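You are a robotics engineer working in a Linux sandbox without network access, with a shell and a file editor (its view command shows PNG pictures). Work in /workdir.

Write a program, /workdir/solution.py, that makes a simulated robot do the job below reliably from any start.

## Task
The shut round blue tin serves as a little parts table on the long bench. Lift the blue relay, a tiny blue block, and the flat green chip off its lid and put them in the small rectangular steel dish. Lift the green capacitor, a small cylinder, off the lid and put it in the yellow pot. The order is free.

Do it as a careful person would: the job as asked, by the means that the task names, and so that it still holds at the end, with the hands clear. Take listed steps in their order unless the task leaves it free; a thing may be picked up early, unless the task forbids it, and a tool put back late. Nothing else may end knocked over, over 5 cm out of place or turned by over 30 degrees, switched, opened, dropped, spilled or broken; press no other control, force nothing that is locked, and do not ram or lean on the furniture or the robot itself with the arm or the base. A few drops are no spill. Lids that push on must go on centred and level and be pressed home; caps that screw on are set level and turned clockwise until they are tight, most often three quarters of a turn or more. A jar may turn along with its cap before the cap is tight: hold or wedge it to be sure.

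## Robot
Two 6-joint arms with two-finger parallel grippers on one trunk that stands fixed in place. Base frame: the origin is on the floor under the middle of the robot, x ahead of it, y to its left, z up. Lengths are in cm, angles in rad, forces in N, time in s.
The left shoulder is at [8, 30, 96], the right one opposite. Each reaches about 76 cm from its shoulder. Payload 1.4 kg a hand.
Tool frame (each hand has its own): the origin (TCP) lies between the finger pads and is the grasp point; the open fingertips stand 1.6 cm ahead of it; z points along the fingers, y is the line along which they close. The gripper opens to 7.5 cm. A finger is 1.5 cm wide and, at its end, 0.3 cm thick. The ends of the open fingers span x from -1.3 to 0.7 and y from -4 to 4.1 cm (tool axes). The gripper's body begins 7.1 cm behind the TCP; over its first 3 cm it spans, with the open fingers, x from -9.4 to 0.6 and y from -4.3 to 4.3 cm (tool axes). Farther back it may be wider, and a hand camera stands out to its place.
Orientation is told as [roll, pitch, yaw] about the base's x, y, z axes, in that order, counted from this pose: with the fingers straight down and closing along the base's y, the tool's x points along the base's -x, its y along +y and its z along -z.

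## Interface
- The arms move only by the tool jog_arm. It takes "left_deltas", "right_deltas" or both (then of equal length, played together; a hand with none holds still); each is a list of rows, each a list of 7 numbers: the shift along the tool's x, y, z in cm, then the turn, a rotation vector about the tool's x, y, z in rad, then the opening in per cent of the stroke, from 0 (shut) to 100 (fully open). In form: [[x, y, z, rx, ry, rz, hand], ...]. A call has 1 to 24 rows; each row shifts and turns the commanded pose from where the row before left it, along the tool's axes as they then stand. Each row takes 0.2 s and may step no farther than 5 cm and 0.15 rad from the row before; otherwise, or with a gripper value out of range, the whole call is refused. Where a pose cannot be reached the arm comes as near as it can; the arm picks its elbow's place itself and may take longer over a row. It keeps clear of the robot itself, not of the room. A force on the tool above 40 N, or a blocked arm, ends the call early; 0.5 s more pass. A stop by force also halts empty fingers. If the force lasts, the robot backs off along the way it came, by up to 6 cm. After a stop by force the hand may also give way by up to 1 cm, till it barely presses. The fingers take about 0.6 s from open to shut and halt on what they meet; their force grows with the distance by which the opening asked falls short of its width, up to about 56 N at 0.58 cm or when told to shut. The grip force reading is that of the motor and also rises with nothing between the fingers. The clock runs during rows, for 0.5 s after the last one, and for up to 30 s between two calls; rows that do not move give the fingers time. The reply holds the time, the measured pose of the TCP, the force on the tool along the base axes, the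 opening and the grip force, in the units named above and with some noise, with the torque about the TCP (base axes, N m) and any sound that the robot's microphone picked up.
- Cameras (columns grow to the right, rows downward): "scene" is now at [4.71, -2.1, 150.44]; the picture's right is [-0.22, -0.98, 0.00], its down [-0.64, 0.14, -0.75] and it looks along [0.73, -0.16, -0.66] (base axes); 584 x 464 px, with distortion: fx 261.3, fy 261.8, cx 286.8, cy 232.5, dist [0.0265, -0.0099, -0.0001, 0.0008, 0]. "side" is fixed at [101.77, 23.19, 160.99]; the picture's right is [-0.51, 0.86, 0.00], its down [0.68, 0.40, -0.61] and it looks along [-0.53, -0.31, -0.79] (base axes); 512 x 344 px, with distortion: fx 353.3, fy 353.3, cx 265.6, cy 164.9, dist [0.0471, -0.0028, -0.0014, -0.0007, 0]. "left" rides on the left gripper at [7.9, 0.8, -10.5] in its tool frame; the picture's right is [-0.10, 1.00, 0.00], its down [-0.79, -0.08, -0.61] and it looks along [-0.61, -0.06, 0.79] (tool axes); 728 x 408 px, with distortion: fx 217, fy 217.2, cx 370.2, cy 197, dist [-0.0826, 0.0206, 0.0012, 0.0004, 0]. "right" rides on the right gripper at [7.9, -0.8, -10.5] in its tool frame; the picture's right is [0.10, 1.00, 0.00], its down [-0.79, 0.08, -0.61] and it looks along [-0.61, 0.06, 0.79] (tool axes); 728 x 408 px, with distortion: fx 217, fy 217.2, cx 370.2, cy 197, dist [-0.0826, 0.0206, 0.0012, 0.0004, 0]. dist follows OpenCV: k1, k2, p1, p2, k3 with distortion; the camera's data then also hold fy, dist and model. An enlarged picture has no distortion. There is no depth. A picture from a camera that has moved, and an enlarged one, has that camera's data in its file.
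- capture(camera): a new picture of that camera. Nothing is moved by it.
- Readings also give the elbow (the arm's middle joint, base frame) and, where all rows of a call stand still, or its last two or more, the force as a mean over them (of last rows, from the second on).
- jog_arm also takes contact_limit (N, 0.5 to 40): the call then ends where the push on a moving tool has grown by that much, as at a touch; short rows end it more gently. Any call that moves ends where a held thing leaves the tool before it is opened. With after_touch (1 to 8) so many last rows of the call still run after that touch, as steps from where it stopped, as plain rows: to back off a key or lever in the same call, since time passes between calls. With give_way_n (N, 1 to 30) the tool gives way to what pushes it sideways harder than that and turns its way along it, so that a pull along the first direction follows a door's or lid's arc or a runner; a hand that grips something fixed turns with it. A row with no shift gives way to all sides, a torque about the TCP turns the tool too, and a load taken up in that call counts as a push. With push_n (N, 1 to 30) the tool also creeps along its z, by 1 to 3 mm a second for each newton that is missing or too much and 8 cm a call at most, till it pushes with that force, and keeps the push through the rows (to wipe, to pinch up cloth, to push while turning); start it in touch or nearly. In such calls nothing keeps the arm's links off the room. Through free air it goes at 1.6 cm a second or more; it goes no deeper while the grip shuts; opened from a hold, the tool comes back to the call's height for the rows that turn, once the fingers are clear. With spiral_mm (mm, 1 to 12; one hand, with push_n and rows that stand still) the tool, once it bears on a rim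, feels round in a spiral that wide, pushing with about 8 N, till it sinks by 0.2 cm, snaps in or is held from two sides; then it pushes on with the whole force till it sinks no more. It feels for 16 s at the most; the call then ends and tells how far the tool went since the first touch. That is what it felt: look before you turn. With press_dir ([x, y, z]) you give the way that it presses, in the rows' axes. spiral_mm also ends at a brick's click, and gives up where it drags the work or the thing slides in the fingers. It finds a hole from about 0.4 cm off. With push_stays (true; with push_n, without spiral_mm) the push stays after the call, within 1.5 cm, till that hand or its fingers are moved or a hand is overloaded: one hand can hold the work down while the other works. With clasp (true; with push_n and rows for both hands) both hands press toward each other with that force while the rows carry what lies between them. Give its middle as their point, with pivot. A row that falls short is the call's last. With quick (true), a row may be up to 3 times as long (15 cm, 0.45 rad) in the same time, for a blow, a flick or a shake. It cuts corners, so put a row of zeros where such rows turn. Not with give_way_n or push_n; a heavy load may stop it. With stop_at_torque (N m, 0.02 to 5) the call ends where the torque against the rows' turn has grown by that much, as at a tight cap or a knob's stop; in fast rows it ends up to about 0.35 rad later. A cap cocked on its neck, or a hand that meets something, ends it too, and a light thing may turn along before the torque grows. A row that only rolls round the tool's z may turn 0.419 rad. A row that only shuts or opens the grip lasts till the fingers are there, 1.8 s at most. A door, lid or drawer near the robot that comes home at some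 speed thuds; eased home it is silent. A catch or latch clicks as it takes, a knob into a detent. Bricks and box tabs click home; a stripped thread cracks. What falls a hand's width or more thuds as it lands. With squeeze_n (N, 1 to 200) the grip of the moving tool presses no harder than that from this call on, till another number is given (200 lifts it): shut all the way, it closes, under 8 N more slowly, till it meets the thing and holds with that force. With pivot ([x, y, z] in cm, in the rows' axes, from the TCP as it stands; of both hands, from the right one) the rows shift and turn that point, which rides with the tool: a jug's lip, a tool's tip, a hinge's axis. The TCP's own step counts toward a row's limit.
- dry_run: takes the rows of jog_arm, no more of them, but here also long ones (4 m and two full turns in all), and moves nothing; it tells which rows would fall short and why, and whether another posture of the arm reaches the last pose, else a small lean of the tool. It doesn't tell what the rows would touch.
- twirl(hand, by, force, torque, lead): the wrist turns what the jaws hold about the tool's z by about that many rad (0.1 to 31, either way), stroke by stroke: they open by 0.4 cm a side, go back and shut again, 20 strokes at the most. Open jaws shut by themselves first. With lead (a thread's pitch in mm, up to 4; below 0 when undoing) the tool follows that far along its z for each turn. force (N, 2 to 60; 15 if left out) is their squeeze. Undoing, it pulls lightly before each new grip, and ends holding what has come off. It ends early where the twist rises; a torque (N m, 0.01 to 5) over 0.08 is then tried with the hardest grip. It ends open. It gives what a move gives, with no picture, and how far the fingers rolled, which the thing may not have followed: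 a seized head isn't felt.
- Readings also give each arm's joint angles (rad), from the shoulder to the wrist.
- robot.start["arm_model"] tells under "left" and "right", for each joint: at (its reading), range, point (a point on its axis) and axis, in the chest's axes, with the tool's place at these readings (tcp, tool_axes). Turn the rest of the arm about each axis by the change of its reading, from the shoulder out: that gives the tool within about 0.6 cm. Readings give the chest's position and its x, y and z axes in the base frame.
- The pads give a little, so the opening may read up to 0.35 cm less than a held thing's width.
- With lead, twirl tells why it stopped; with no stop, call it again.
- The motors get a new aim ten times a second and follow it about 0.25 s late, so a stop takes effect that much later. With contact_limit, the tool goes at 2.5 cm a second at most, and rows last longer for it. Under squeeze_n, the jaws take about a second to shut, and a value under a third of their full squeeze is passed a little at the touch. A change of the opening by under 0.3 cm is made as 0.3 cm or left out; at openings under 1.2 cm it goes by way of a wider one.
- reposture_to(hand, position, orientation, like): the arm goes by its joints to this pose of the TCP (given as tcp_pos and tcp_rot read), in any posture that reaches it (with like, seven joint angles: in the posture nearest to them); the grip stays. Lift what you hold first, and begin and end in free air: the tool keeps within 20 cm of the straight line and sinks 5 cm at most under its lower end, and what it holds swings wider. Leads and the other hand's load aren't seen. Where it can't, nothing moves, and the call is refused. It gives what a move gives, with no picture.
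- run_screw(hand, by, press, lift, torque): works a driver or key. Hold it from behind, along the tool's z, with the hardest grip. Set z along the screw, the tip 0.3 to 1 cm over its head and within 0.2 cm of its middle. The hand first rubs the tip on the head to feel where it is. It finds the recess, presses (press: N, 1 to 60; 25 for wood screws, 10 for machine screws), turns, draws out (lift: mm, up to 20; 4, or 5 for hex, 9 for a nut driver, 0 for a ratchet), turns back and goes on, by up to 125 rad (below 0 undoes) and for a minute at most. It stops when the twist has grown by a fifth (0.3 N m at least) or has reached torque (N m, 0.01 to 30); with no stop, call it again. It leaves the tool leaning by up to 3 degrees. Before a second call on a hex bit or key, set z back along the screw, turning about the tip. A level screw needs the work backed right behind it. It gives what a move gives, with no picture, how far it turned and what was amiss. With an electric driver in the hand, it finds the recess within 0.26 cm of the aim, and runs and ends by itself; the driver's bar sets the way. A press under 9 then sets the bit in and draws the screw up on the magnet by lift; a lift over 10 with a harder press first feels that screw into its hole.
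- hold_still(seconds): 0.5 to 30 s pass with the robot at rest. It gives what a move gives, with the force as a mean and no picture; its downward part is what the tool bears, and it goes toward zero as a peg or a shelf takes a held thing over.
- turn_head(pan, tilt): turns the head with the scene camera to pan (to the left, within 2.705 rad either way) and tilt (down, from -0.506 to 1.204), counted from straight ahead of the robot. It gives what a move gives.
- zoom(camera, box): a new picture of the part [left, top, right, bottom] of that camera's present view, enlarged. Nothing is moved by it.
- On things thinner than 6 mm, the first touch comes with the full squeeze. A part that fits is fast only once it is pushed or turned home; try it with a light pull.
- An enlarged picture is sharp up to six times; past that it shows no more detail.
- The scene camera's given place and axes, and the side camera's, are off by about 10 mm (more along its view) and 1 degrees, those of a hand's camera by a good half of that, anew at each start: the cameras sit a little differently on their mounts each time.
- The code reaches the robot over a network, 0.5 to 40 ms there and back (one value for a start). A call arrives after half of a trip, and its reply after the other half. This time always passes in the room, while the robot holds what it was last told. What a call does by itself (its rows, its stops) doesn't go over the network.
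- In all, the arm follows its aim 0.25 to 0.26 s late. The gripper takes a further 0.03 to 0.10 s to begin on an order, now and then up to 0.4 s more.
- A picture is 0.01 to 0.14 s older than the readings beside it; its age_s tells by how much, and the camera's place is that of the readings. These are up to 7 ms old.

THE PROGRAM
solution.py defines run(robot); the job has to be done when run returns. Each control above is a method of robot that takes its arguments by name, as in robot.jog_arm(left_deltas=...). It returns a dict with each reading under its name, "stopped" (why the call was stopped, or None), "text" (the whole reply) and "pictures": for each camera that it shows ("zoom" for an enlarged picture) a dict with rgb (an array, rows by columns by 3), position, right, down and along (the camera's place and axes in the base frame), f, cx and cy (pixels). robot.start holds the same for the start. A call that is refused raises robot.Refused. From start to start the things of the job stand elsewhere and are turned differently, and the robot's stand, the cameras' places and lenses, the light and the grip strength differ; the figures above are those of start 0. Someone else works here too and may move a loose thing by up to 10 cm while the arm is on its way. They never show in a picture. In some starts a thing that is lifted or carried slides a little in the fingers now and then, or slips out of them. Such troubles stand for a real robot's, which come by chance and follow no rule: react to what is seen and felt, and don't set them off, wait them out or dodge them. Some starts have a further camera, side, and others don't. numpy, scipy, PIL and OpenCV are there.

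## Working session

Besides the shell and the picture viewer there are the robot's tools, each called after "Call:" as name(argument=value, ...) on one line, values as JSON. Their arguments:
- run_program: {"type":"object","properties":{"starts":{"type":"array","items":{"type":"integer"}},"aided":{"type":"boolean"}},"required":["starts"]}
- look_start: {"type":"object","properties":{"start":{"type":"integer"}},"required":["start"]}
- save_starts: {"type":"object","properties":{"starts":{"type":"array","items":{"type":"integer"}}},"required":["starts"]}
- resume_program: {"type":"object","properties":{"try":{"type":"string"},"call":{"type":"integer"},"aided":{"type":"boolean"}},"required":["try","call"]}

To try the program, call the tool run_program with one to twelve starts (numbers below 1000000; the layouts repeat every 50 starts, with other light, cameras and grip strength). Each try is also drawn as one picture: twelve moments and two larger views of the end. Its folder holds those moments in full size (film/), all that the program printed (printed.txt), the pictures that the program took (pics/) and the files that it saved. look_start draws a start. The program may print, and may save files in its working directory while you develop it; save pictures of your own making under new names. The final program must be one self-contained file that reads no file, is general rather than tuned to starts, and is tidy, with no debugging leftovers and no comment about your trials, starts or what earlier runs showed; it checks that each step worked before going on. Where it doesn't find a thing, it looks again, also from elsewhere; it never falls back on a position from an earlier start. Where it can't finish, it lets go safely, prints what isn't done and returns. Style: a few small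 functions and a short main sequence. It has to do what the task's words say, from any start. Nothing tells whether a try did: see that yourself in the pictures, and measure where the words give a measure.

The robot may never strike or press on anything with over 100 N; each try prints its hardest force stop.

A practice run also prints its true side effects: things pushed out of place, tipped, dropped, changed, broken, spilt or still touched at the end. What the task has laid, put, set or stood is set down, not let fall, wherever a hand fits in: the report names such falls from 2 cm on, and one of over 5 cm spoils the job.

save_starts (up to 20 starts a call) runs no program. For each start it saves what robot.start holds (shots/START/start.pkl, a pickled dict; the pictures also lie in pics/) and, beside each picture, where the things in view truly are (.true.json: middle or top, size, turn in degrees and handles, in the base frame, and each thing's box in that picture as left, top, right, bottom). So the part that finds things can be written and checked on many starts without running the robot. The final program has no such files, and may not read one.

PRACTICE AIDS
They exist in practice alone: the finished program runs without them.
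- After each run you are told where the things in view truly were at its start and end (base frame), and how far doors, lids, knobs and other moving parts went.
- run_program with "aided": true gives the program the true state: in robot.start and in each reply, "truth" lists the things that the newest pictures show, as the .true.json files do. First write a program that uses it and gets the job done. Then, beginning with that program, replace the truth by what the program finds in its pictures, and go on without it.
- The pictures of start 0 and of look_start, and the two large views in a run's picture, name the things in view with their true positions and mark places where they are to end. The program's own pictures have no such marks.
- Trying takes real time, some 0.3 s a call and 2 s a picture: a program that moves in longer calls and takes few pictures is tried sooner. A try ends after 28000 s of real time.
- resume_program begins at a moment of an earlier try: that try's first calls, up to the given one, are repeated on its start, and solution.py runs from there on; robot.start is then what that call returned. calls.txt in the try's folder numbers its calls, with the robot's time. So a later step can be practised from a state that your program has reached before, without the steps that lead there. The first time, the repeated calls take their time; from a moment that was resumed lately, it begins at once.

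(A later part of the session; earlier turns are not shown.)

View /workdir/v/m1.png

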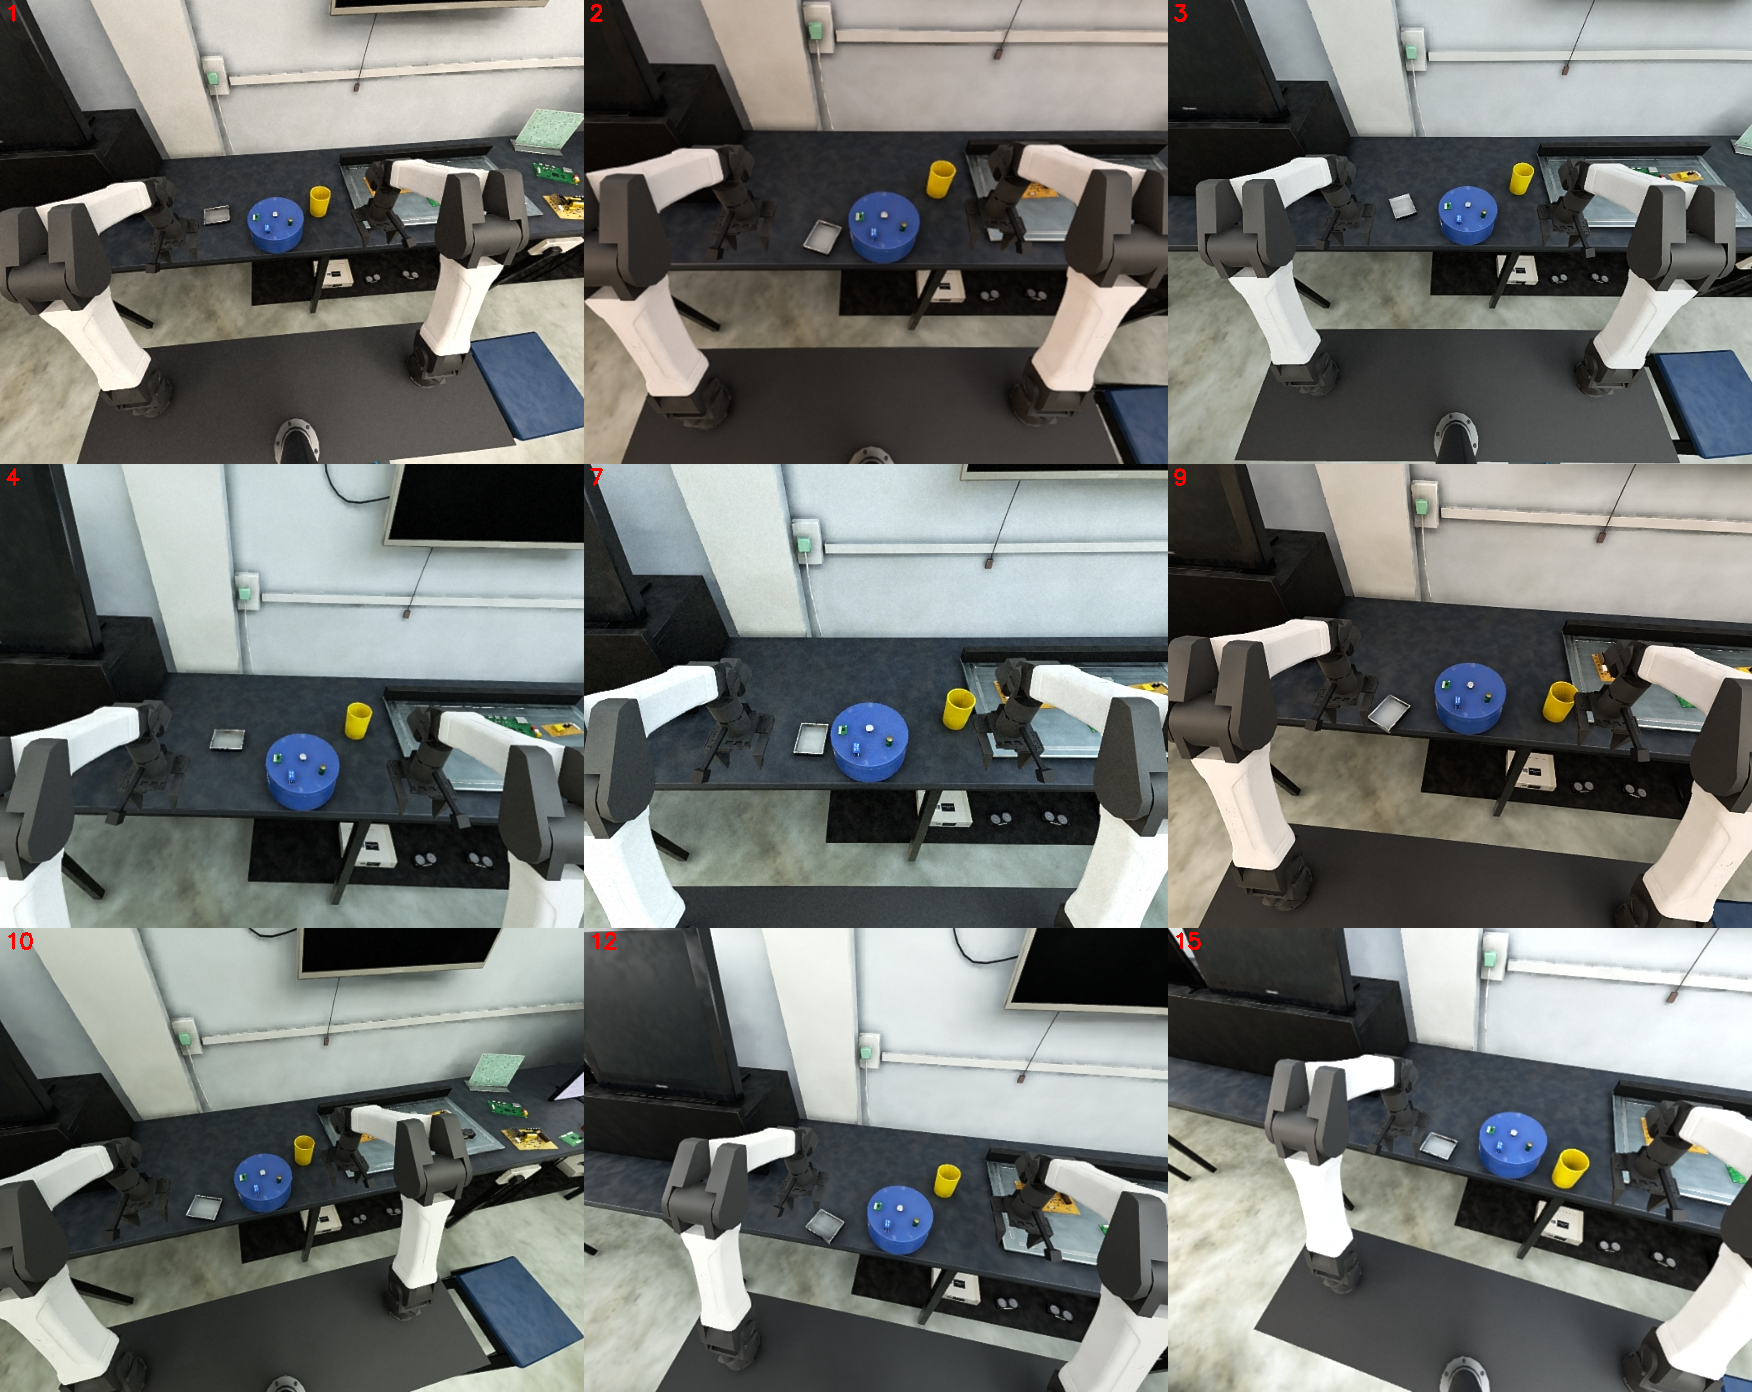

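View /workdir/v/m2.png

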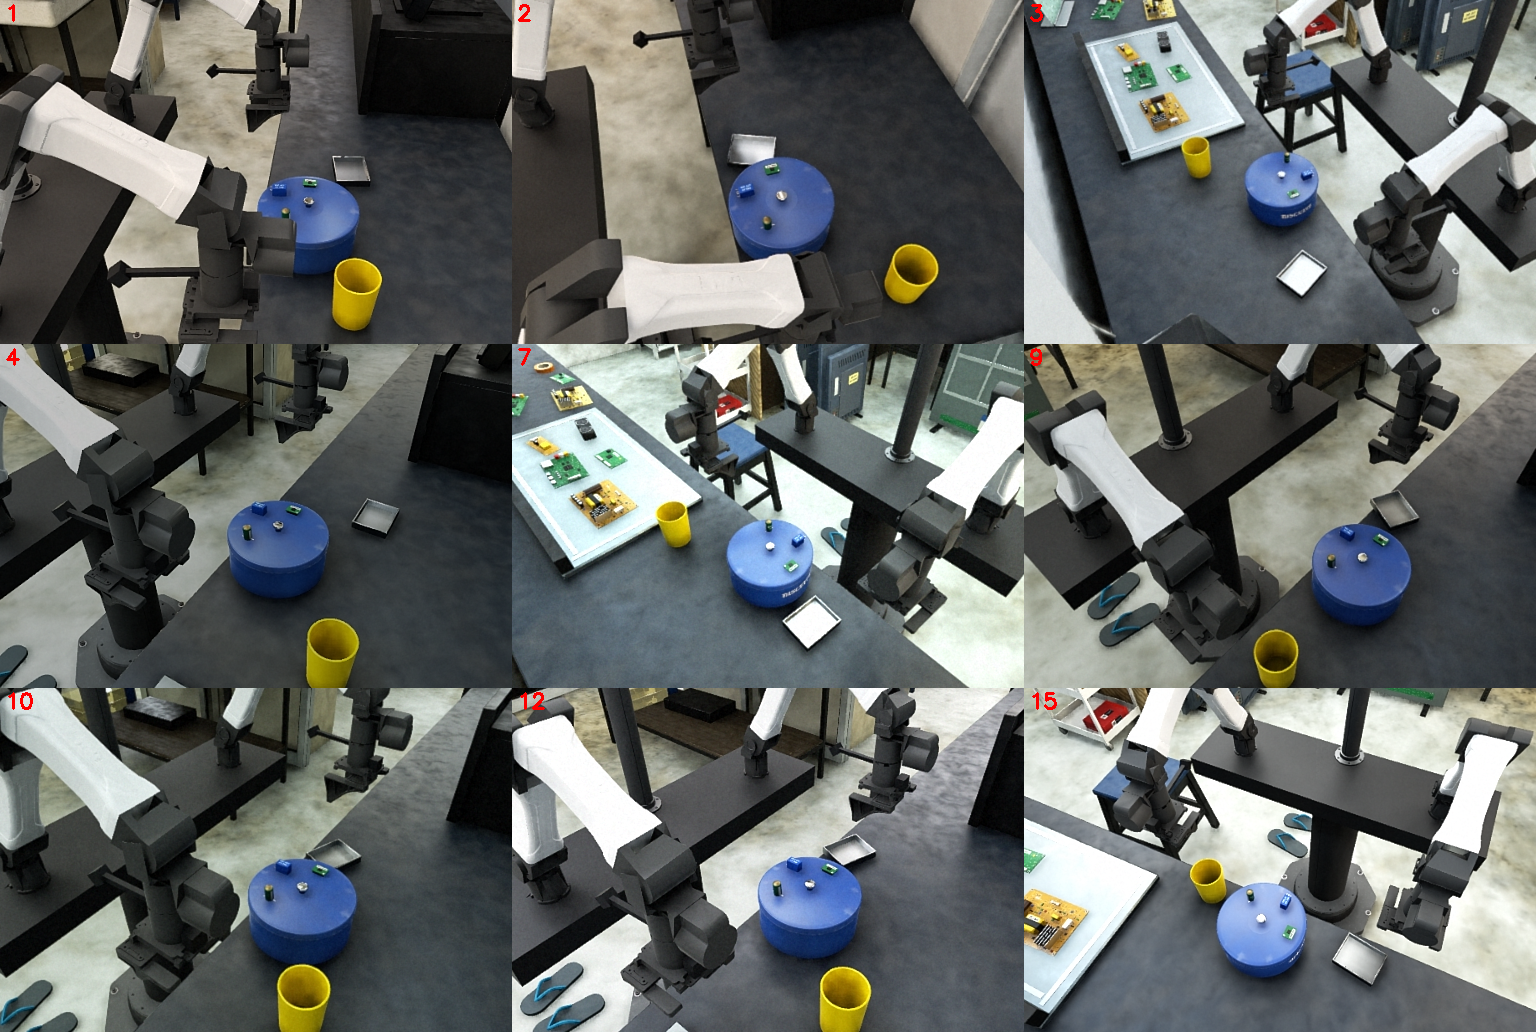

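```bash
cd /workdir; cat > kin.py <<'E'
import numpy as np, pickle
from scipy.spatial.transform import Rotation as Rot
from scipy.optimize import least_squares
DOWN=np.diag([-1.,1,-1])
J=[0,1,3,4,5,6]
class Kin:
    def __init__(s,start,side):
        m=start['arm_model'][side]
        s.at=np.array(m['at'])[J]; s.rng=np.array(m['range'])[J]
        s.pt=np.array(m['point'])[J]+[0,0,96]; s.ax=np.array(m['axis'])[J]
        s.ax/=np.linalg.norm(s.ax,axis=1)[:,None]
        s.tcp=np.array(m['tcp'])+[0,0,96]; s.R=np.array(m['tool_axes']).T
    def fk(s,q):
        p=s.tcp.copy();R=s.R.copy()
        for i in range(5,-1,-1):
            Q=Rot.from_rotvec(s.ax[i]*(q[i]-s.at[i])).as_matrix()
            p=s.pt[i]+Q@(p-s.pt[i]);R=Q@R
        return p,R
    def ik(s,p,R,q0=None):
        def f(q):
            a,B=s.fk(q); return np.r_[a-p,20*Rot.from_matrix(B@R.T).as_rotvec()]
        r=least_squares(f,np.clip(s.at if q0 is None else q0,s.rng[:,0]+1e-3,s.rng[:,1]-1e-3),bounds=(s.rng[:,0],s.rng[:,1]))
        return r.x,np.linalg.norm(r.fun)
def ori(yaw,tilt,roll=0):
    return Rot.from_euler('z',yaw,degrees=True).as_matrix()@Rot.from_euler('y',-tilt,degrees=True).as_matrix()@DOWN@Rot.from_euler('z',roll,degrees=True).as_matrix()
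if __name__=='__main__':
    d=pickle.load(open('shots/0/start.pkl','rb'))
    K={s:Kin(d,s) for s in('left','right')}
    np.set_printoptions(precision=2,suppress=True)
    def mint(side,p,yaw,roll=0):
        if yaw is None:
            b=K[side].pt[0]; yaw=np.degrees(np.arctan2(p[1]-b[1],p[0]-b[0]))
        for t in range(0,90,2):
            q,e=K[side].ik(np.array(p,float),ori(yaw,t,roll))
            if e<0.05: return t,q
    for n,side,p in[('chip','left',[55,2.8,88.3]),('chip','left',[55,7.8,88.3]),('relay','left',[48.7,-1,88.5]),('cap','right',[50.9,-3.9,89.5]),('dish','left',[68.3,19.4,80]),('dish','left',[68.3,19.4,86]),('dish','left',[61,22,80]),('pot','right',[74.3,-22.7,91]),('pot','right',[74.3,-22.7,85]),('pot','right',[64,-20,85]),('pot','right',[64,-20,91]),('view','left',[48,4,95]),('view','left',[48,4,100])]:
        for yaw,roll in[(0,0),(None,0),(None,90),(None,-90),(None,110),(-90,0)]:
            print(n,p,yaw,roll,mint(side,p,yaw,roll))
E
python3 kin.py
```

```text
chip [55, 2.8, 88.3] 0 0 (24, array([0.53, 1.23, 0.29, 1.26, 1.78, 0.49]))
chip [55, 2.8, 88.3] None 0 (24, array([0.51, 1.08, 0.58, 1.06, 1.57, 0.  ]))
chip [55, 2.8, 88.3] None 90 (14, array([ 0.59,  1.09,  0.58,  1.22,  1.59, -1.49]))
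chip [55, 2.8, 88.3] None -90 (14, array([0.42, 1.09, 0.58, 1.23, 1.55, 1.49]))
chip [55, 2.8, 88.3] None 110 (10, array([ 0.59,  1.11,  0.54,  1.31,  1.58, -1.84]))
chip [55, 2.8, 88.3] -90 0 (36, array([ 0.4 ,  1.27,  0.24,  1.36,  1.  , -1.08]))
chip [55, 7.8, 88.3] 0 0 (18, array([0.43, 1.2 , 0.34, 1.32, 1.7 , 0.41]))
chip [55, 7.8, 88.3] None 0 (18, array([0.43, 1.13, 0.47, 1.23, 1.57, 0.  ]))
chip [55, 7.8, 88.3] None 90 (8, array([ 0.51,  1.13,  0.49,  1.39,  1.58, -1.49]))
chip [55, 7.8, 88.3] None -90 (8, array([0.34, 1.13, 0.49, 1.39, 1.56, 1.49]))
chip [55, 7.8, 88.3] None 110 (4, array([ 0.51,  1.16,  0.43,  1.48,  1.58, -1.84]))
chip [55, 7.8, 88.3] -90 0 (28, array([ 0.36,  1.21,  0.31,  1.43,  1.12, -1.17]))
relay [48.7, -1, 88.5] 0 0 (16, array([0.63, 1.24, 0.24, 1.44, 1.73, 0.61]))
relay [48.7, -1, 88.5] None 0 (16, array([0.63, 1.11, 0.5 , 1.26, 1.57, 0.  ]))
relay [48.7, -1, 88.5] None 90 (6, array([ 0.71,  1.11,  0.51,  1.41,  1.58, -1.49]))
relay [48.7, -1, 88.5] None -90 (6, array([0.54, 1.11, 0.51, 1.41, 1.56, 1.49]))
relay [48.7, -1, 88.5] None 110 (2, array([ 0.71,  1.14,  0.46,  1.51,  1.57, -1.84]))
relay [48.7, -1, 88.5] -90 0 (20, array([ 0.6 ,  1.11,  0.49,  1.34,  1.29, -0.94]))
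cap [50.9, -3.9, 89.5] 0 0 (16, array([0.53, 1.07, 0.53, 1.3 , 1.71, 0.51]))
cap [50.9, -3.9, 89.5] None 0 (14, array([0.53, 1.18, 0.32, 1.4 , 1.57, 0.  ]))
cap [50.9, -3.9, 89.5] None 90 (4, array([0.44, 1.16, 0.38, 1.54, 1.56, 1.48]))
cap [50.9, -3.9, 89.5] None -90 (4, array([ 0.61,  1.16,  0.38,  1.54,  1.58, -1.48]))
cap [50.9, -3.9, 89.5] None 110 (2, array([0.44, 1.05, 0.59, 1.47, 1.57, 1.84]))
cap [50.9, -3.9, 89.5] -90 0 (0, array([0.45, 1.06, 0.56, 1.52, 1.57, 2.02]))
dish [68.3, 19.4, 80] 0 0 (36, array([0.19, 1.32, 0.52, 0.69, 1.68, 0.15]))
dish [68.3, 19.4, 80] None 0 (36, array([0.17, 1.3 , 0.56, 0.66, 1.57, 0.  ]))
dish [68.3, 19.4, 80] None 90 (26, array([ 0.25,  1.33,  0.51,  0.85,  1.61, -1.5 ]))
dish [68.3, 19.4, 80] None -90 (26, array([0.09, 1.33, 0.51, 0.85, 1.54, 1.5 ]))
dish [68.3, 19.4, 80] None 110 (22, array([ 0.24,  1.35,  0.47,  0.94,  1.6 , -1.85]))
dish [68.3, 19.4, 80] -90 0 None
dish [68.3, 19.4, 86] 0 0 (38, array([0.19, 1.24, 0.44, 0.8 , 1.69, 0.15]))
dish [68.3, 19.4, 86] None 0 (38, array([0.17, 1.22, 0.5 , 0.77, 1.57, 0.  ]))
dish [68.3, 19.4, 86] None 90 (28, array([ 0.25,  1.25,  0.45,  0.96,  1.61, -1.5 ]))
dish [68.3, 19.4, 86] None -90 (28, array([0.09, 1.25, 0.45, 0.96, 1.53, 1.5 ]))
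dish [68.3, 19.4, 86] None 110 (24, array([ 0.24,  1.27,  0.39,  1.06,  1.6 , -1.85]))
dish [68.3, 19.4, 86] -90 0 None
dish [61, 22, 80] 0 0 (18, array([0.15, 1.26, 0.54, 1.03, 1.62, 0.14]))
dish [61, 22, 80] None 0 (18, array([0.14, 1.26, 0.55, 1.02, 1.57, 0.  ]))
dish [61, 22, 80] None 90 (8, array([ 0.23,  1.27,  0.55,  1.19,  1.58, -1.49]))
dish [61, 22, 80] None -90 (8, array([0.06, 1.27, 0.55, 1.19, 1.56, 1.49]))
dish [61, 22, 80] None 110 (4, array([ 0.22,  1.29,  0.5 ,  1.28,  1.58, -1.84]))
dish [61, 22, 80] -90 0 None
pot [74.3, -22.7, 91] 0 0 (54, array([0.13, 1.26, 0.37, 0.57, 1.67, 0.07]))
pot [74.3, -22.7, 91] None 0 (54, array([0.11, 1.24, 0.42, 0.55, 1.57, 0.  ]))
pot [74.3, -22.7, 91] None 90 (44, array([0.03, 1.33, 0.24, 0.8 , 1.52, 1.52]))
pot [74.3, -22.7, 91] None -90 (44, array([ 0.18,  1.33,  0.24,  0.8 ,  1.62, -1.52]))
pot [74.3, -22.7, 91] None 110 (42, array([0.03, 1.19, 0.54, 0.68, 1.52, 1.87]))
pot [74.3, -22.7, 91] -90 0 None
pot [74.3, -22.7, 85] 0 0 (52, array([0.13, 1.28, 0.53, 0.42, 1.67, 0.08]))
pot [74.3, -22.7, 85] None 0 (52, array([0.11, 1.27, 0.56, 0.4 , 1.57, 0.  ]))
pot [74.3, -22.7, 85] None 90 (42, array([0.03, 1.32, 0.48, 0.61, 1.52, 1.51]))
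pot [74.3, -22.7, 85] None -90 (42, array([ 0.18,  1.32,  0.48,  0.61,  1.62, -1.51]))
pot [74.3, -22.7, 85] None 110 (38, array([0.03, 1.33, 0.45, 0.7 , 1.53, 1.86]))
pot [74.3, -22.7, 85] -90 0 None
pot [64, -20, 85] 0 0 (28, array([0.18, 1.18, 0.53, 0.94, 1.66, 0.16]))
pot [64, -20, 85] None 0 (28, array([0.17, 1.17, 0.56, 0.92, 1.57, 0.  ]))
pot [64, -20, 85] None 90 (18, array([0.09, 1.19, 0.55, 1.09, 1.55, 1.49]))
pot [64, -20, 85] None -90 (18, array([ 0.25,  1.19,  0.55,  1.09,  1.6 , -1.49]))
pot [64, -20, 85] None 110 (14, array([0.09, 1.2 , 0.51, 1.19, 1.55, 1.84]))
pot [64, -20, 85] -90 0 None
pot [64, -20, 91] 0 0 (32, array([0.19, 1.09, 0.51, 1.  , 1.67, 0.16]))
pot [64, -20, 91] None 0 (32, array([0.17, 1.07, 0.55, 0.97, 1.57, 0.  ]))
pot [64, -20, 91] None 90 (22, array([0.09, 1.08, 0.54, 1.14, 1.54, 1.49]))
pot [64, -20, 91] None -90 (22, array([ 0.25,  1.08,  0.54,  1.14,  1.6 , -1.49]))
pot [64, -20, 91] None 110 (18, array([0.09, 1.1 , 0.49, 1.23, 1.55, 1.84]))
pot [64, -20, 91] -90 0 None
view [48, 4, 95] 0 0 (16, array([0.56, 0.94, 0.55, 1.41, 1.72, 0.54]))
view [48, 4, 95] None 0 (14, array([0.55, 1.02, 0.4 , 1.48, 1.57, 0.  ]))
view [48, 4, 95] None 90 (6, array([ 0.65,  0.9 ,  0.65,  1.49,  1.58, -1.48]))
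view [48, 4, 95] None -90 (6, array([0.46, 0.9 , 0.64, 1.49, 1.56, 1.48]))
view [48, 4, 95] None 110 (4, array([ 0.64,  0.85,  0.75,  1.47,  1.58, -1.83]))
view [48, 4, 95] -90 0 (18, array([ 0.54,  1.  ,  0.44,  1.54,  1.3 , -1.01]))
view [48, 4, 100] 0 0 (22, array([0.58, 0.93, 0.36, 1.52, 1.78, 0.54]))
view [48, 4, 100] None 0 (20, array([0.55, 0.98, 0.28, 1.54, 1.57, 0.  ]))
view [48, 4, 100] None 90 (12, array([ 0.65,  0.81,  0.61,  1.5 ,  1.59, -1.48]))
view [48, 4, 100] None -90 (12, array([0.46, 0.81, 0.61, 1.5 , 1.55, 1.48]))
view [48, 4, 100] None 110 (10, array([ 0.65,  0.75,  0.73,  1.49,  1.59, -1.83]))
view [48, 4, 100] -90 0 (32, array([ 0.46,  0.85,  0.55,  1.47,  1.08, -1.04]))
```

```bash
cd /workdir; cat > base.py <<'E'
import numpy as np, pickle, cv2
from scipy.spatial.transform import Rotation as Rot
DOWN=np.diag([-1.,1,-1])
np.set_printoptions(precision=2,suppress=True)
LOG=[]
def ori(yaw,tilt,roll=0):
    return Rot.from_euler('z',yaw,degrees=True).as_matrix()@Rot.from_euler('y',-tilt,degrees=True).as_matrix()@DOWN@Rot.from_euler('z',roll,degrees=True).as_matrix()
def rec(tag,r):
    LOG.append((tag,r)); return r
def dump(): pickle.dump(LOG,open('log.pkl','wb'))
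def proj(pic,P):
    d=np.asarray(P,float)-pic['position']; z=d@pic['along']
    return np.array([pic['cx']+pic['f']*(d@pic['right'])/z,pic['cy']+pic['f']*(d@pic['down'])/z])
def zoom_at(robot,cam,pic,P,half):
    c=proj(pic,P); h=half*pic['f']/np.linalg.norm(np.array(P)-pic['position'])
    H,W=pic['rgb'].shape[:2]
    box=[int(max(0,c[0]-h)),int(max(0,c[1]-h)),int(min(W,c[0]+h)),int(min(H,c[1]+h))]
    return robot.zoom(camera=cam,box=box)
class Arm:
    def __init__(s,robot,side):
        s.r=robot;s.side=side;s.last=robot.start;s.p,s.R=s.pose();s.g=100
    def pose(s):
        return np.array(s.last[s.side+'_tcp_pos']),Rot.from_euler('xyz',s.last[s.side+'_tcp_rot']).as_matrix()@DOWN
    def go(s,p=None,R=None,g=None,step=3,hold=0,**k):
        p=s.p if p is None else np.array(p,float);R=s.R if R is None else R;g=s.g if g is None else g
        w=Rot.from_matrix(s.R.T@R).as_rotvec()
        n=int(max(1,np.ceil(np.linalg.norm(p-s.p)/step),np.ceil(np.linalg.norm(w)/0.12)))
        rows=[];Rc=s.R
        for i in range(n):
            rows.append([*(Rc.T@(p-s.p)/n),*(w/n),g]);Rc=Rc@Rot.from_rotvec(w/n).as_matrix()
        rows+=[[0]*6+[g]]*hold
        rows=[[float(x) for x in r] for r in rows]
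        for i in range(0,len(rows),24):
            s.last=s.r.jog_arm(**{s.side+'_deltas':rows[i:i+24]},**k)
            if s.last['stopped']: break
        s.p,s.R,s.g=p,R,g
        a,B=s.pose()
        print(s.side,'go',p,'err',a-p,np.degrees(Rot.from_matrix(B@R.T).as_rotvec()),'F',s.last[s.side+'_ft_force'],'gap',s.last[s.side+'_finger_gap'],s.last[s.side+'_grasp_force'],s.last['stopped'],list(s.last.get('pictures',{})),'t',s.last['clock'])
        return s.last
E
cat base.py > solution.py; cat >> solution.py <<'E'
def run(robot):
    st=rec('start',robot.start)
    T={t['name']:t for t in st['truth']} if isinstance(st['truth'],list) else st['truth']
    print(type(st['truth']),str(st['truth'])[:300])
    sc=st['pictures']['scene']; sd=st['pictures']['side']
    tin=np.array([55,1,87.])
    rec('z_tin',zoom_at(robot,'scene',sc,tin,13))
    rec('z_dish',zoom_at(robot,'scene',sc,[64.6,24.6,79],13))
    rec('z_pot',zoom_at(robot,'scene',sc,[63.9,-16.5,83],13))
    rec('zs_tin',zoom_at(robot,'side',sd,tin,12))
    rec('zs_left',zoom_at(robot,'side',sd,[38,30,95],13))
    L=Arm(robot,'left')
    r=rec('up',L.go([40,30,98],ori(0,10)));print(r['text'])
    for g in (60,30,0,100):
        rec('g%d'%g,L.go(g=g,hold=2))
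    rec('a',L.go([48,8,98],ori(0,22)))
    rec('a_still',L.go(hold=3))
    rec('a_cap',robot.capture(camera='left'))
    rec('a_zoom',robot.zoom(camera='left',box=[220,100,520,300]))
    rec('zs_left2',zoom_at(robot,'side',sd,[46,8,100],13))
    rec('b',L.go([48.7,4,94],ori(0,20),g=50))
    rec('b_zoom',robot.zoom(camera='left',box=[270,130,470,280]))
    rec('zs_left3',zoom_at(robot,'side',sd,[46,4,95],13))
    rec('c',L.go([55,7.8,93],ori(0,22),g=50))
    rec('c_zoom',robot.zoom(camera='left',box=[270,130,470,280]))
    rec('d',L.go([48,15,100],ori(0,22),g=0))
    rec('d_zoom',robot.zoom(camera='left',box=[270,130,470,280]))
    rec('zs_left4',zoom_at(robot,'side',sd,[46,15,103],10))
    rec('e',L.go([48,15,100],ori(0,22,-90),g=0))
    rec('zs_left5',zoom_at(robot,'side',sd,[46,15,103],10))
    rec('f',L.go(g=30,hold=2))
    rec('zs_left6',zoom_at(robot,'side',sd,[46,15,103],10))
    dump()
E
```

```text
(no output)
```

Call:
run_program(starts=[1], aided=true)

```text
start 1: the program ran to its end; ended at 19 s after 27 calls; force stops 0; side effects: none; picture: runs/003_start1/film.png
truly, at the start (base frame, cm): bulged capacitor middle [50.9, -3.9, 88.2], turned 180.0 degrees; yellow pot middle [63.9, -16.5, 83.0], turned 38.0 degrees; relay middle [48.7, 4.0, 87.8], turned -180.0 degrees; screw dish middle [64.6, 24.6, 78.9], turned -84.0 degrees; memory chip middle [55.0, 7.8, 87.3], turned -180.0 degrees; lid middle [55.0, 1.0, 86.8], turned -180.0 degrees; biscuit tin middle [55.0, 1.0, 82.2], turned -180.0 degrees; power board middle [74.0, -48.0, 81.3], turned -87.0 degrees; timing board middle [63.0, -66.0, 80.6], turned -85.0 degrees
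truly, at the end (base frame, cm): bulged capacitor middle [50.9, -3.9, 88.2], turned 180.0 degrees; yellow pot middle [63.9, -16.5, 83.0], turned 38.0 degrees; relay middle [48.7, 4.0, 87.8], turned -180.0 degrees; screw dish middle [64.6, 24.6, 78.9], turned -84.0 degrees; memory chip middle [55.0, 7.8, 87.3], turned -180.0 degrees; lid middle [55.0, 1.0, 86.8], turned -180.0 degrees; biscuit tin middle [55.0, 1.0, 82.2], turned -180.0 degrees; power board middle [74.0, -48.0, 81.3], turned -87.0 degrees; timing board middle [63.0, -66.0, 80.6], turned -85.0 degrees
<class 'list'> [{'name': 'bulged capacitor', 'centre': [50.9, -3.9, 88.2], 'size': [2.6, 1.5, 2.8], 'yaw': 180.0, 'tilt': 4, 'foot_top_z': [86.7, 89.7]}, {'name': 'yellow pot', 'centre': [63.9, -16.5, 83.0], 'size': [7.6, 7.4, 10.0], 'yaw': 38.0, 'tilt': 0, 'foot_top_z': [78.0, 88.0]}, {'name': 'relay', 'centre': 
left go [40. 30. 98.] err [-0.07  0.11 -0.75] [-0.23  0.89  0.13] F [-3.5, -0.4, -3.1] gap 7.51 0.1 None [] t 1.4
clock: 1.4
left_tcp_pos: [39.93, 30.11, 97.25]
left_tcp_rot: [-0.004, -0.159, 0.003]
left_ft_force: [-3.5, -0.4, -3.1]
left_moment: [-0.02, -0.08, 0.02]
left_finger_gap: 7.51
left_grasp_force: 0.1
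left_joint angles: [-0.005, 0.278, 0.0, 1.522, 1.183, 1.567, -0.002]
left_elbow: [15.2, 30.02, 121.4]
right_tcp_pos: [39.79, -30.14, 88.43]
right_tcp_rot: [0.005, -0.004, -0.002]
right_ft_force: [-0.7, -0.1, -0.4]
right_moment: [0.0, -0.01, -0.02]
right_finger_gap: 7.51
right_grasp_force: 0.1
right_joint angles: [-0.007, 0.468, 0.0, 1.627, 1.044, 1.566, -0.003]
right_elbow: [19.9, -30.1, 119.59]
left joints allow a turn about the tool's z of: [2.094, -2.094]
chest position: [-0.01, -0.01, 96.0]
chest axes: [[1.0, 0.0, 0.0], [0.0, 1.0, 0.0], [0.0, 0.0, 1.0]]
head pan, tilt: [-0.066, 0.942]
left go [40. 30. 98.] err [-0.05  0.14 -0.58] [-0.11  0.49  0.21] F [2.3, -0.3, -0.4] gap 4.49 0.1 None [] t 2.7
left go [40. 30. 98.] err [-0.05  0.17 -0.58] [-0.11  0.49  0.32] F [0.9, -0.2, 0.5] gap 2.29 0.1 None [] t 4.0
left go [40. 30. 98.] err [-0.05  0.18 -0.57] [-0.11  0.49  0.32] F [1.1, -0.2, 0.2] gap 0.0 38.7 None [] t 5.3
left go [40. 30. 98.] err [-0.04  0.15 -0.57] [-0.11  0.37  0.32] F [2.2, 0.8, -1.0] gap 7.48 0.2 None [] t 6.8
left go [48.  8. 98.] err [-0.09 -0.08  0.31] [-0.37 -0.23 -0.38] F [-9.2, 6.0, -4.7] gap 7.48 0.0 None [] t 9.0
left go [48.  8. 98.] err [-0.11 -0.13  0.33] [-0.37 -0.23 -0.38] F [-5.1, 2.7, -2.2] gap 7.48 0.1 None [] t 10.3
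left go [48.7  4.  94. ] err [-0.26  0.18  0.28] [ 0.11  0.12 -0.08] F [-6.8, 5.0, -3.2] gap 3.8 0.0 None [] t 11.2
left go [55.   7.8 93. ] err [-0.08 -0.18  0.57] [-0.26 -0.92  0.12] F [1.3, 0.1, 0.9] gap 3.8 0.0 None [] t 12.4
left go [ 48.  15. 100.] err [ 0.13 -0.12 -0.89] [0.58 0.23 0.35] F [3.1, -1.9, 0.2] gap 0.0 38.7 None [] t 13.9
left go [ 48.  15. 100.] err [ 0.1   0.02 -0.37] [ 0.4   0.63 -0.1 ] F [3.3, -1.2, 0.6] gap 0.0 38.7 None [] t 17.2
left go [ 48.  15. 100.] err [ 0.11  0.04 -0.36] [ 0.23  0.74 -0.1 ] F [2.9, -0.1, -0.3] gap 2.2 0.1 None [] t 18.5
```

```bash
cd /workdir; ls runs/003_start1 runs/003_start1/*/; cat runs/003_start1/calls.txt | cut -c1-200; cat > show.py <<'E'
import pickle,cv2,numpy as np,sys
L=pickle.load(open(sys.argv[1],'rb'))
want=sys.argv[3:]
ims=[]
for tag,r in L:
    for c,p in r.get('pictures',{}).items():
        if not want: print(tag,c,p['rgb'].shape,{k:v for k,v in p.items() if k in('f','cx','cy','fy','dist')})
        if tag in want:
            im=p['rgb'][:,:,::-1].copy(); cv2.putText(im,tag,(5,20),0,0.7,(0,0,255),2); ims.append(im)
if ims:
    H=max(i.shape[0] for i in ims);W=max(i.shape[1] for i in ims)
    ims=[cv2.copyMakeBorder(i,0,H-i.shape[0],0,W-i.shape[1],0) for i in ims]
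    n=min(len(ims),2 if len(ims)<=4 else 3)
    while len(ims)%n: ims.append(ims[0]*0)
    cv2.imwrite(sys.argv[2],np.vstack([np.hstack(ims[i:i+n]) for i in range(0,len(ims),n)]))
E
python3 show.py runs/003_start1/log.pkl x; python3 show.py runs/003_start1/log.pkl v/a.png z_tin z_dish z_pot zs_tin;  python3 show.py runs/003_start1/log.pkl v/b.png a_cap a_zoom b_zoom c_zoom d_zoom; python3 show.py runs/003_start1/log.pkl v/c.png zs_left zs_left2 zs_left3 zs_left4 zs_left5 zs_left6
```

```text
runs/003_start1:
calls.txt
film
film.png
log.pkl
pics
printed.txt
solution.py

runs/003_start1/film/:
00_0s.png
01_0s.png
02_5s.png
03_5s.png
04_5s.png
05_11s.png
06_11s.png
07_17s.png
08_17s.png
09_17s.png
10_19s.png
11_19s.png

runs/003_start1/pics/:
000_left.json
000_left.png
000_right.json
000_right.png
000_scene.json
000_scene.png
000_side.json
000_side.png
001_zoom.json
001_zoom.png
002_zoom.json
002_zoom.png
003_zoom.json
003_zoom.png
004_zoom.json
004_zoom.png
005_zoom.json
005_zoom.png
014_left.json
014_left.png
015_zoom.json
015_zoom.png
016_zoom.json
016_zoom.png
019_zoom.json
019_zoom.png
020_zoom.json
020_zoom.png
022_zoom.json
022_zoom.png
024_zoom.json
024_zoom.png
025_zoom.json
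025_zoom.png
028_zoom.json
028_zoom.png
030_zoom.json
030_zoom.png
1 0.1 s zoom
2 0.1 s zoom
3 0.1 s zoom
4 0.1 s zoom
5 0.1 s zoom
6 1.4 s jog_arm
7 2.7 s jog_arm
8 4.0 s jog_arm
9 5.3 s jog_arm
10 6.8 s jog_arm
11 9.0 s jog_arm
12 10.3 s jog_arm
13 10.3 s capture
14 10.3 s zoom
15 10.3 s zoom
16 11.2 s jog_arm
17 11.2 s zoom
18 11.2 s zoom
19 12.4 s jog_arm
20 12.4 s zoom
21 13.9 s jog_arm
22 13.9 s zoom
23 13.9 s zoom
24 17.2 s jog_arm
25 17.2 s zoom
26 18.5 s jog_arm
27 18.5 s zoom
start scene (464, 584, 3) {'f': 226.0, 'cx': 286.8, 'cy': 232.5, 'fy': 226.4, 'dist': array([ 0.0265, -0.0099, -0.0001,  0.0008,  0.    ])}
start right (408, 728, 3) {'f': 217.0, 'cx': 370.2, 'cy': 197.0, 'fy': 217.2, 'dist': array([-0.0826,  0.0206,  0.0012,  0.0004,  0.    ])}
start left (408, 728, 3) {'f': 217.0, 'cx': 370.2, 'cy': 197.0, 'fy': 217.2, 'dist': array([-0.0826,  0.0206,  0.0012,  0.0004,  0.    ])}
start side (344, 512, 3) {'f': 475.7, 'cx': 265.6, 'cy': 164.9, 'fy': 475.7, 'dist': array([ 0.0471, -0.0028, -0.0014, -0.0007,  0.    ])}
z_tin zoom (462, 584, 3) {'f': 1415.2, 'cx': 381.3, 'cy': 327.4}
z_dish zoom (462, 584, 3) {'f': 1716.6, 'cx': 843.0, 'cy': 367.3}
z_pot zoom (462, 584, 3) {'f': 1612.3, 'cx': 80.4, 'cy': 436.8}
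zs_tin zoom (346, 512, 3) {'f': 1360.1, 'cx': 130.6, 'cy': 62.6}
zs_left zoom (346, 512, 3) {'f': 1544.3, 'cx': 317.6, 'cy': 406.7}
a_cap left (408, 728, 3) {'f': 217.0, 'cx': 370.2, 'cy': 197.0, 'fy': 217.2, 'dist': array([-0.0826,  0.0206,  0.0012,  0.0004,  0.    ])}
a_zoom zoom (409, 728, 3) {'f': 420.7, 'cx': 364.6, 'cy': 198.7}
zs_left2 zoom (346, 512, 3) {'f': 1239.5, 'cx': 245.7, 'cy': 274.9}
b_zoom zoom (409, 728, 3) {'f': 575.7, 'cx': 364.7, 'cy': 182.5}
zs_left3 zoom (346, 512, 3) {'f': 1227.9, 'cx': 253.5, 'cy': 190.4}
c_zoom zoom (409, 728, 3) {'f': 575.7, 'cx': 364.7, 'cy': 182.5}
d_zoom zoom (409, 728, 3) {'f': 575.7, 'cx': 364.7, 'cy': 182.5}
zs_left4 zoom (346, 512, 3) {'f': 1701.5, 'cx': 229.5, 'cy': 423.7}
zs_left5 zoom (346, 512, 3) {'f': 1701.5, 'cx': 229.5, 'cy': 423.7}
zs_left6 zoom (346, 512, 3) {'f': 1701.5, 'cx': 229.5, 'cy': 423.7}
```

View /workdir/v/a.png

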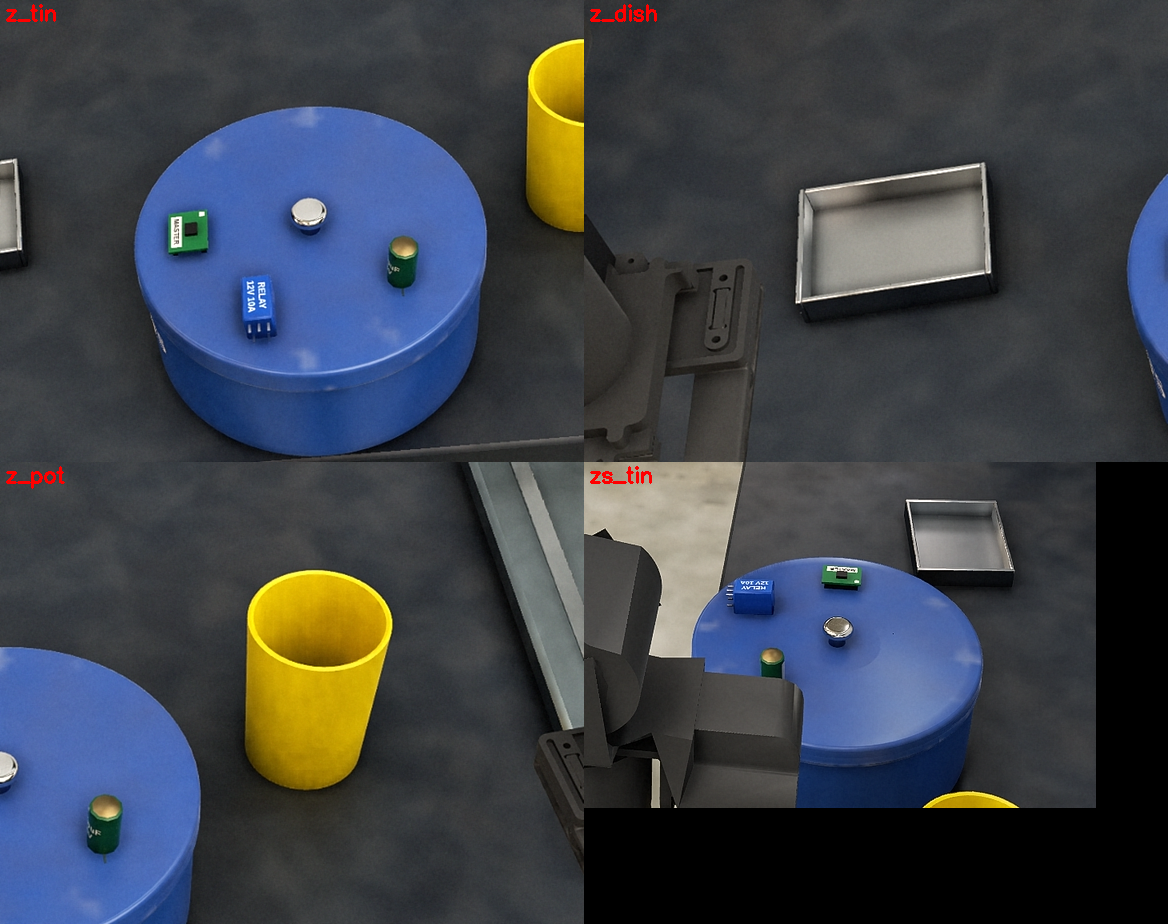

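View /workdir/v/b.png

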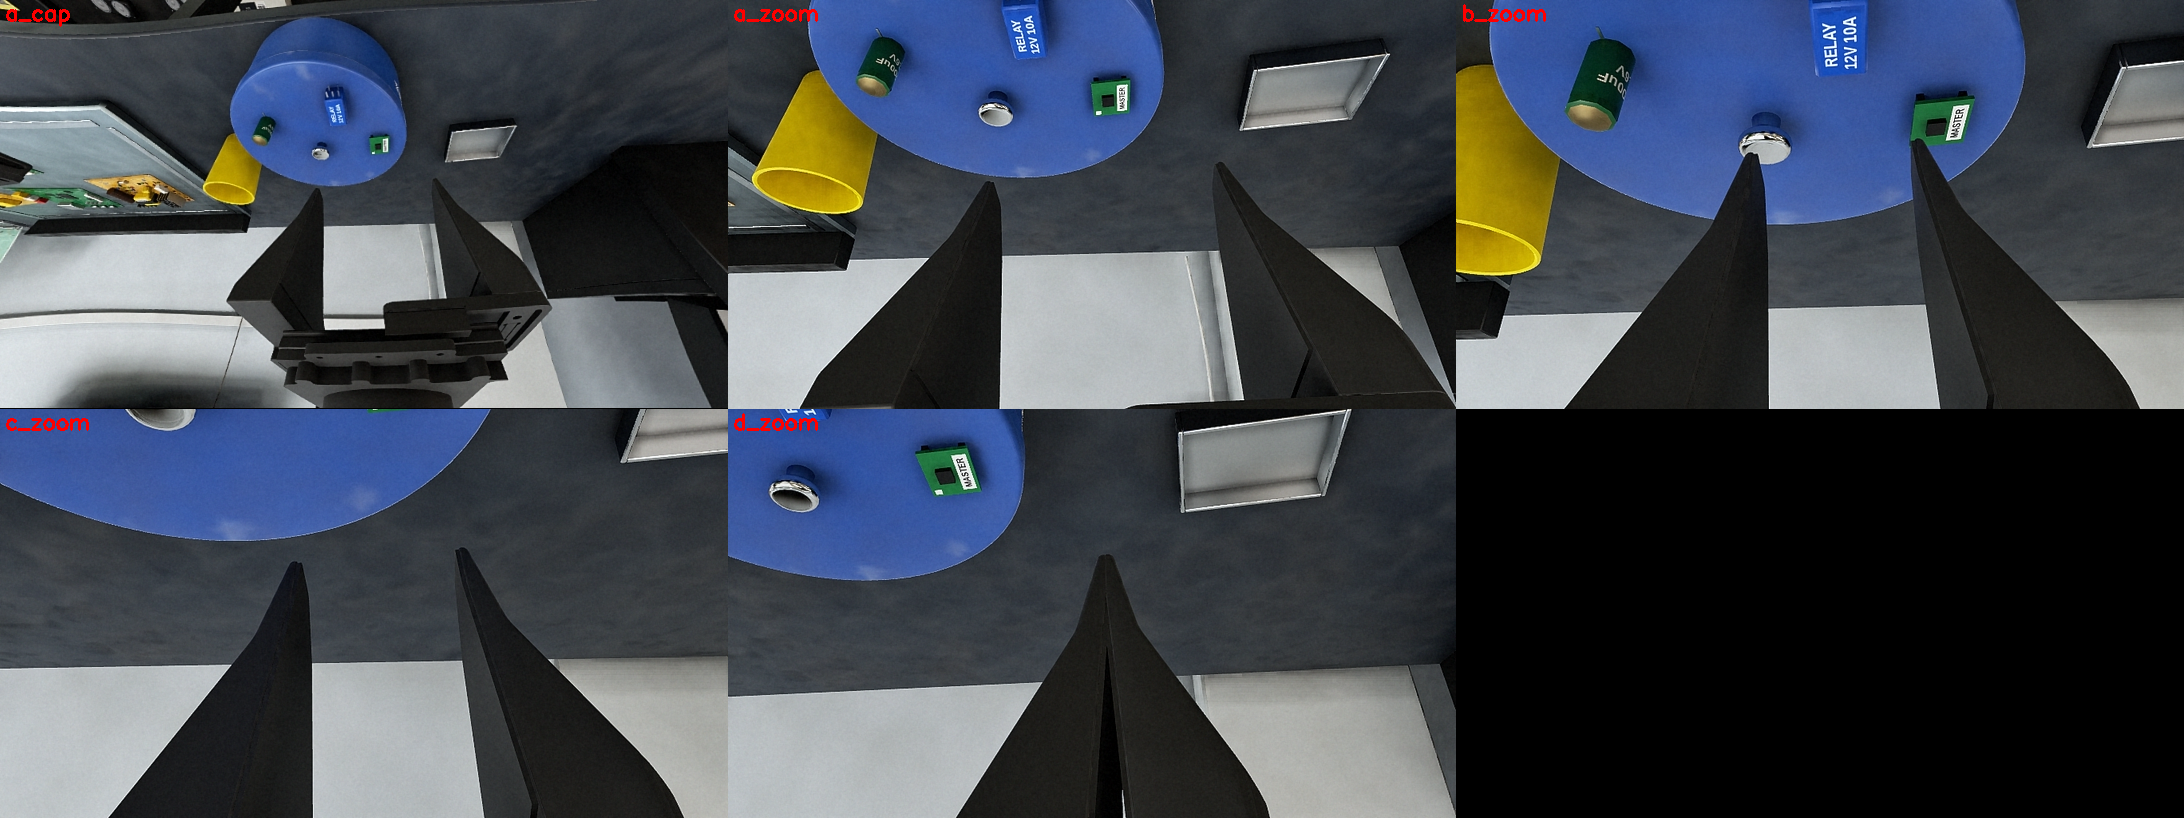

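View /workdir/v/c.png

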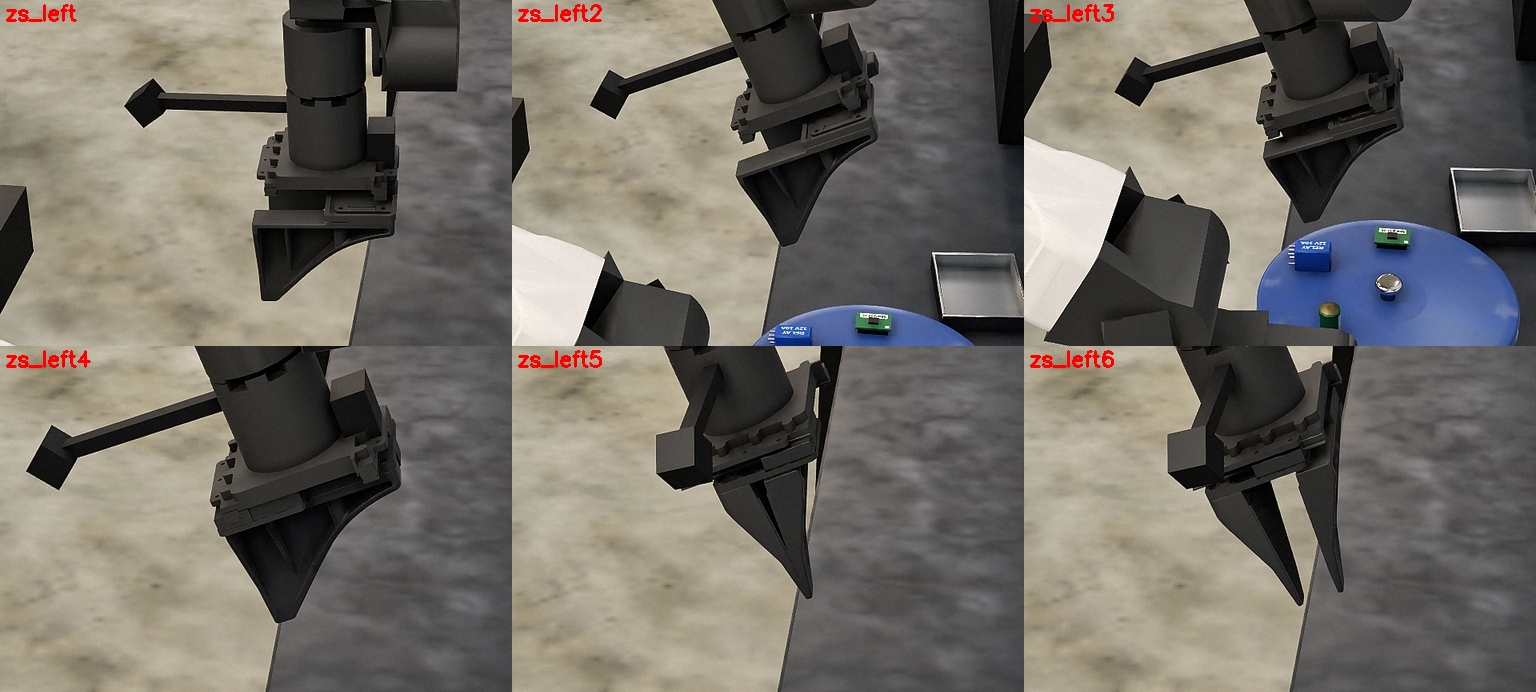

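```bash
cd /workdir; cat >> base.py <<'E'
def hand_cam(arm):
    p,R=arm.pose(); s=1 if arm.side=='left' else -1
    return dict(position=p+R@[7.9,0.8*s,-10.5],right=R@[-0.1*s,1,0],down=R@[-0.79,-0.08*s,-0.61],along=R@[-0.61,-0.06*s,0.79],f=217,cx=370.2,cy=197,rgb=np.zeros((408,728)))
E
cat base.py > solution.py; cat >> solution.py <<'E'
def run(robot):
    st=rec('start',robot.start)
    T={t['name']:t for t in st['truth']}
    tin=np.array(T['lid']['centre'])
    rec('z_tin',zoom_at(robot,'scene',st['pictures']['scene'],tin-[0,0,3],14))
    for side,s in(('left',1),('right',-1)):
        A=Arm(robot,side)
        A.go([40,30*s,99],ori(0,12))
        k=0
        for off,yaw,tilt in [([-4,18*s,11],-15*s,24),([-5,7*s,11],-25*s,26),([-5,7*s,11],0,28),([-2,6*s,6],0,28),([-6,4*s,6],0,22),([-6,4*s,6],-20*s,36),([3,14*s,8],0,36),([-8,16*s,6],-45*s,20)]:
            A.go(tin+off,ori(yaw,tilt),hold=1)
            rec('%s%d'%(side,k),robot.capture(camera=side));k+=1
        A.go(tin+[-4,2*s,5],ori(-15*s,26))
        for g in (100,60,25,0):
            A.go(g=g,hold=2)
            rec('%s_g%d'%(side,g),robot.zoom(camera=side,box=[290,140,460,235]))
        A.go([40,30*s,99],ori(0,12),g=100)
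    dump()
E
```

```text
(no output)
```

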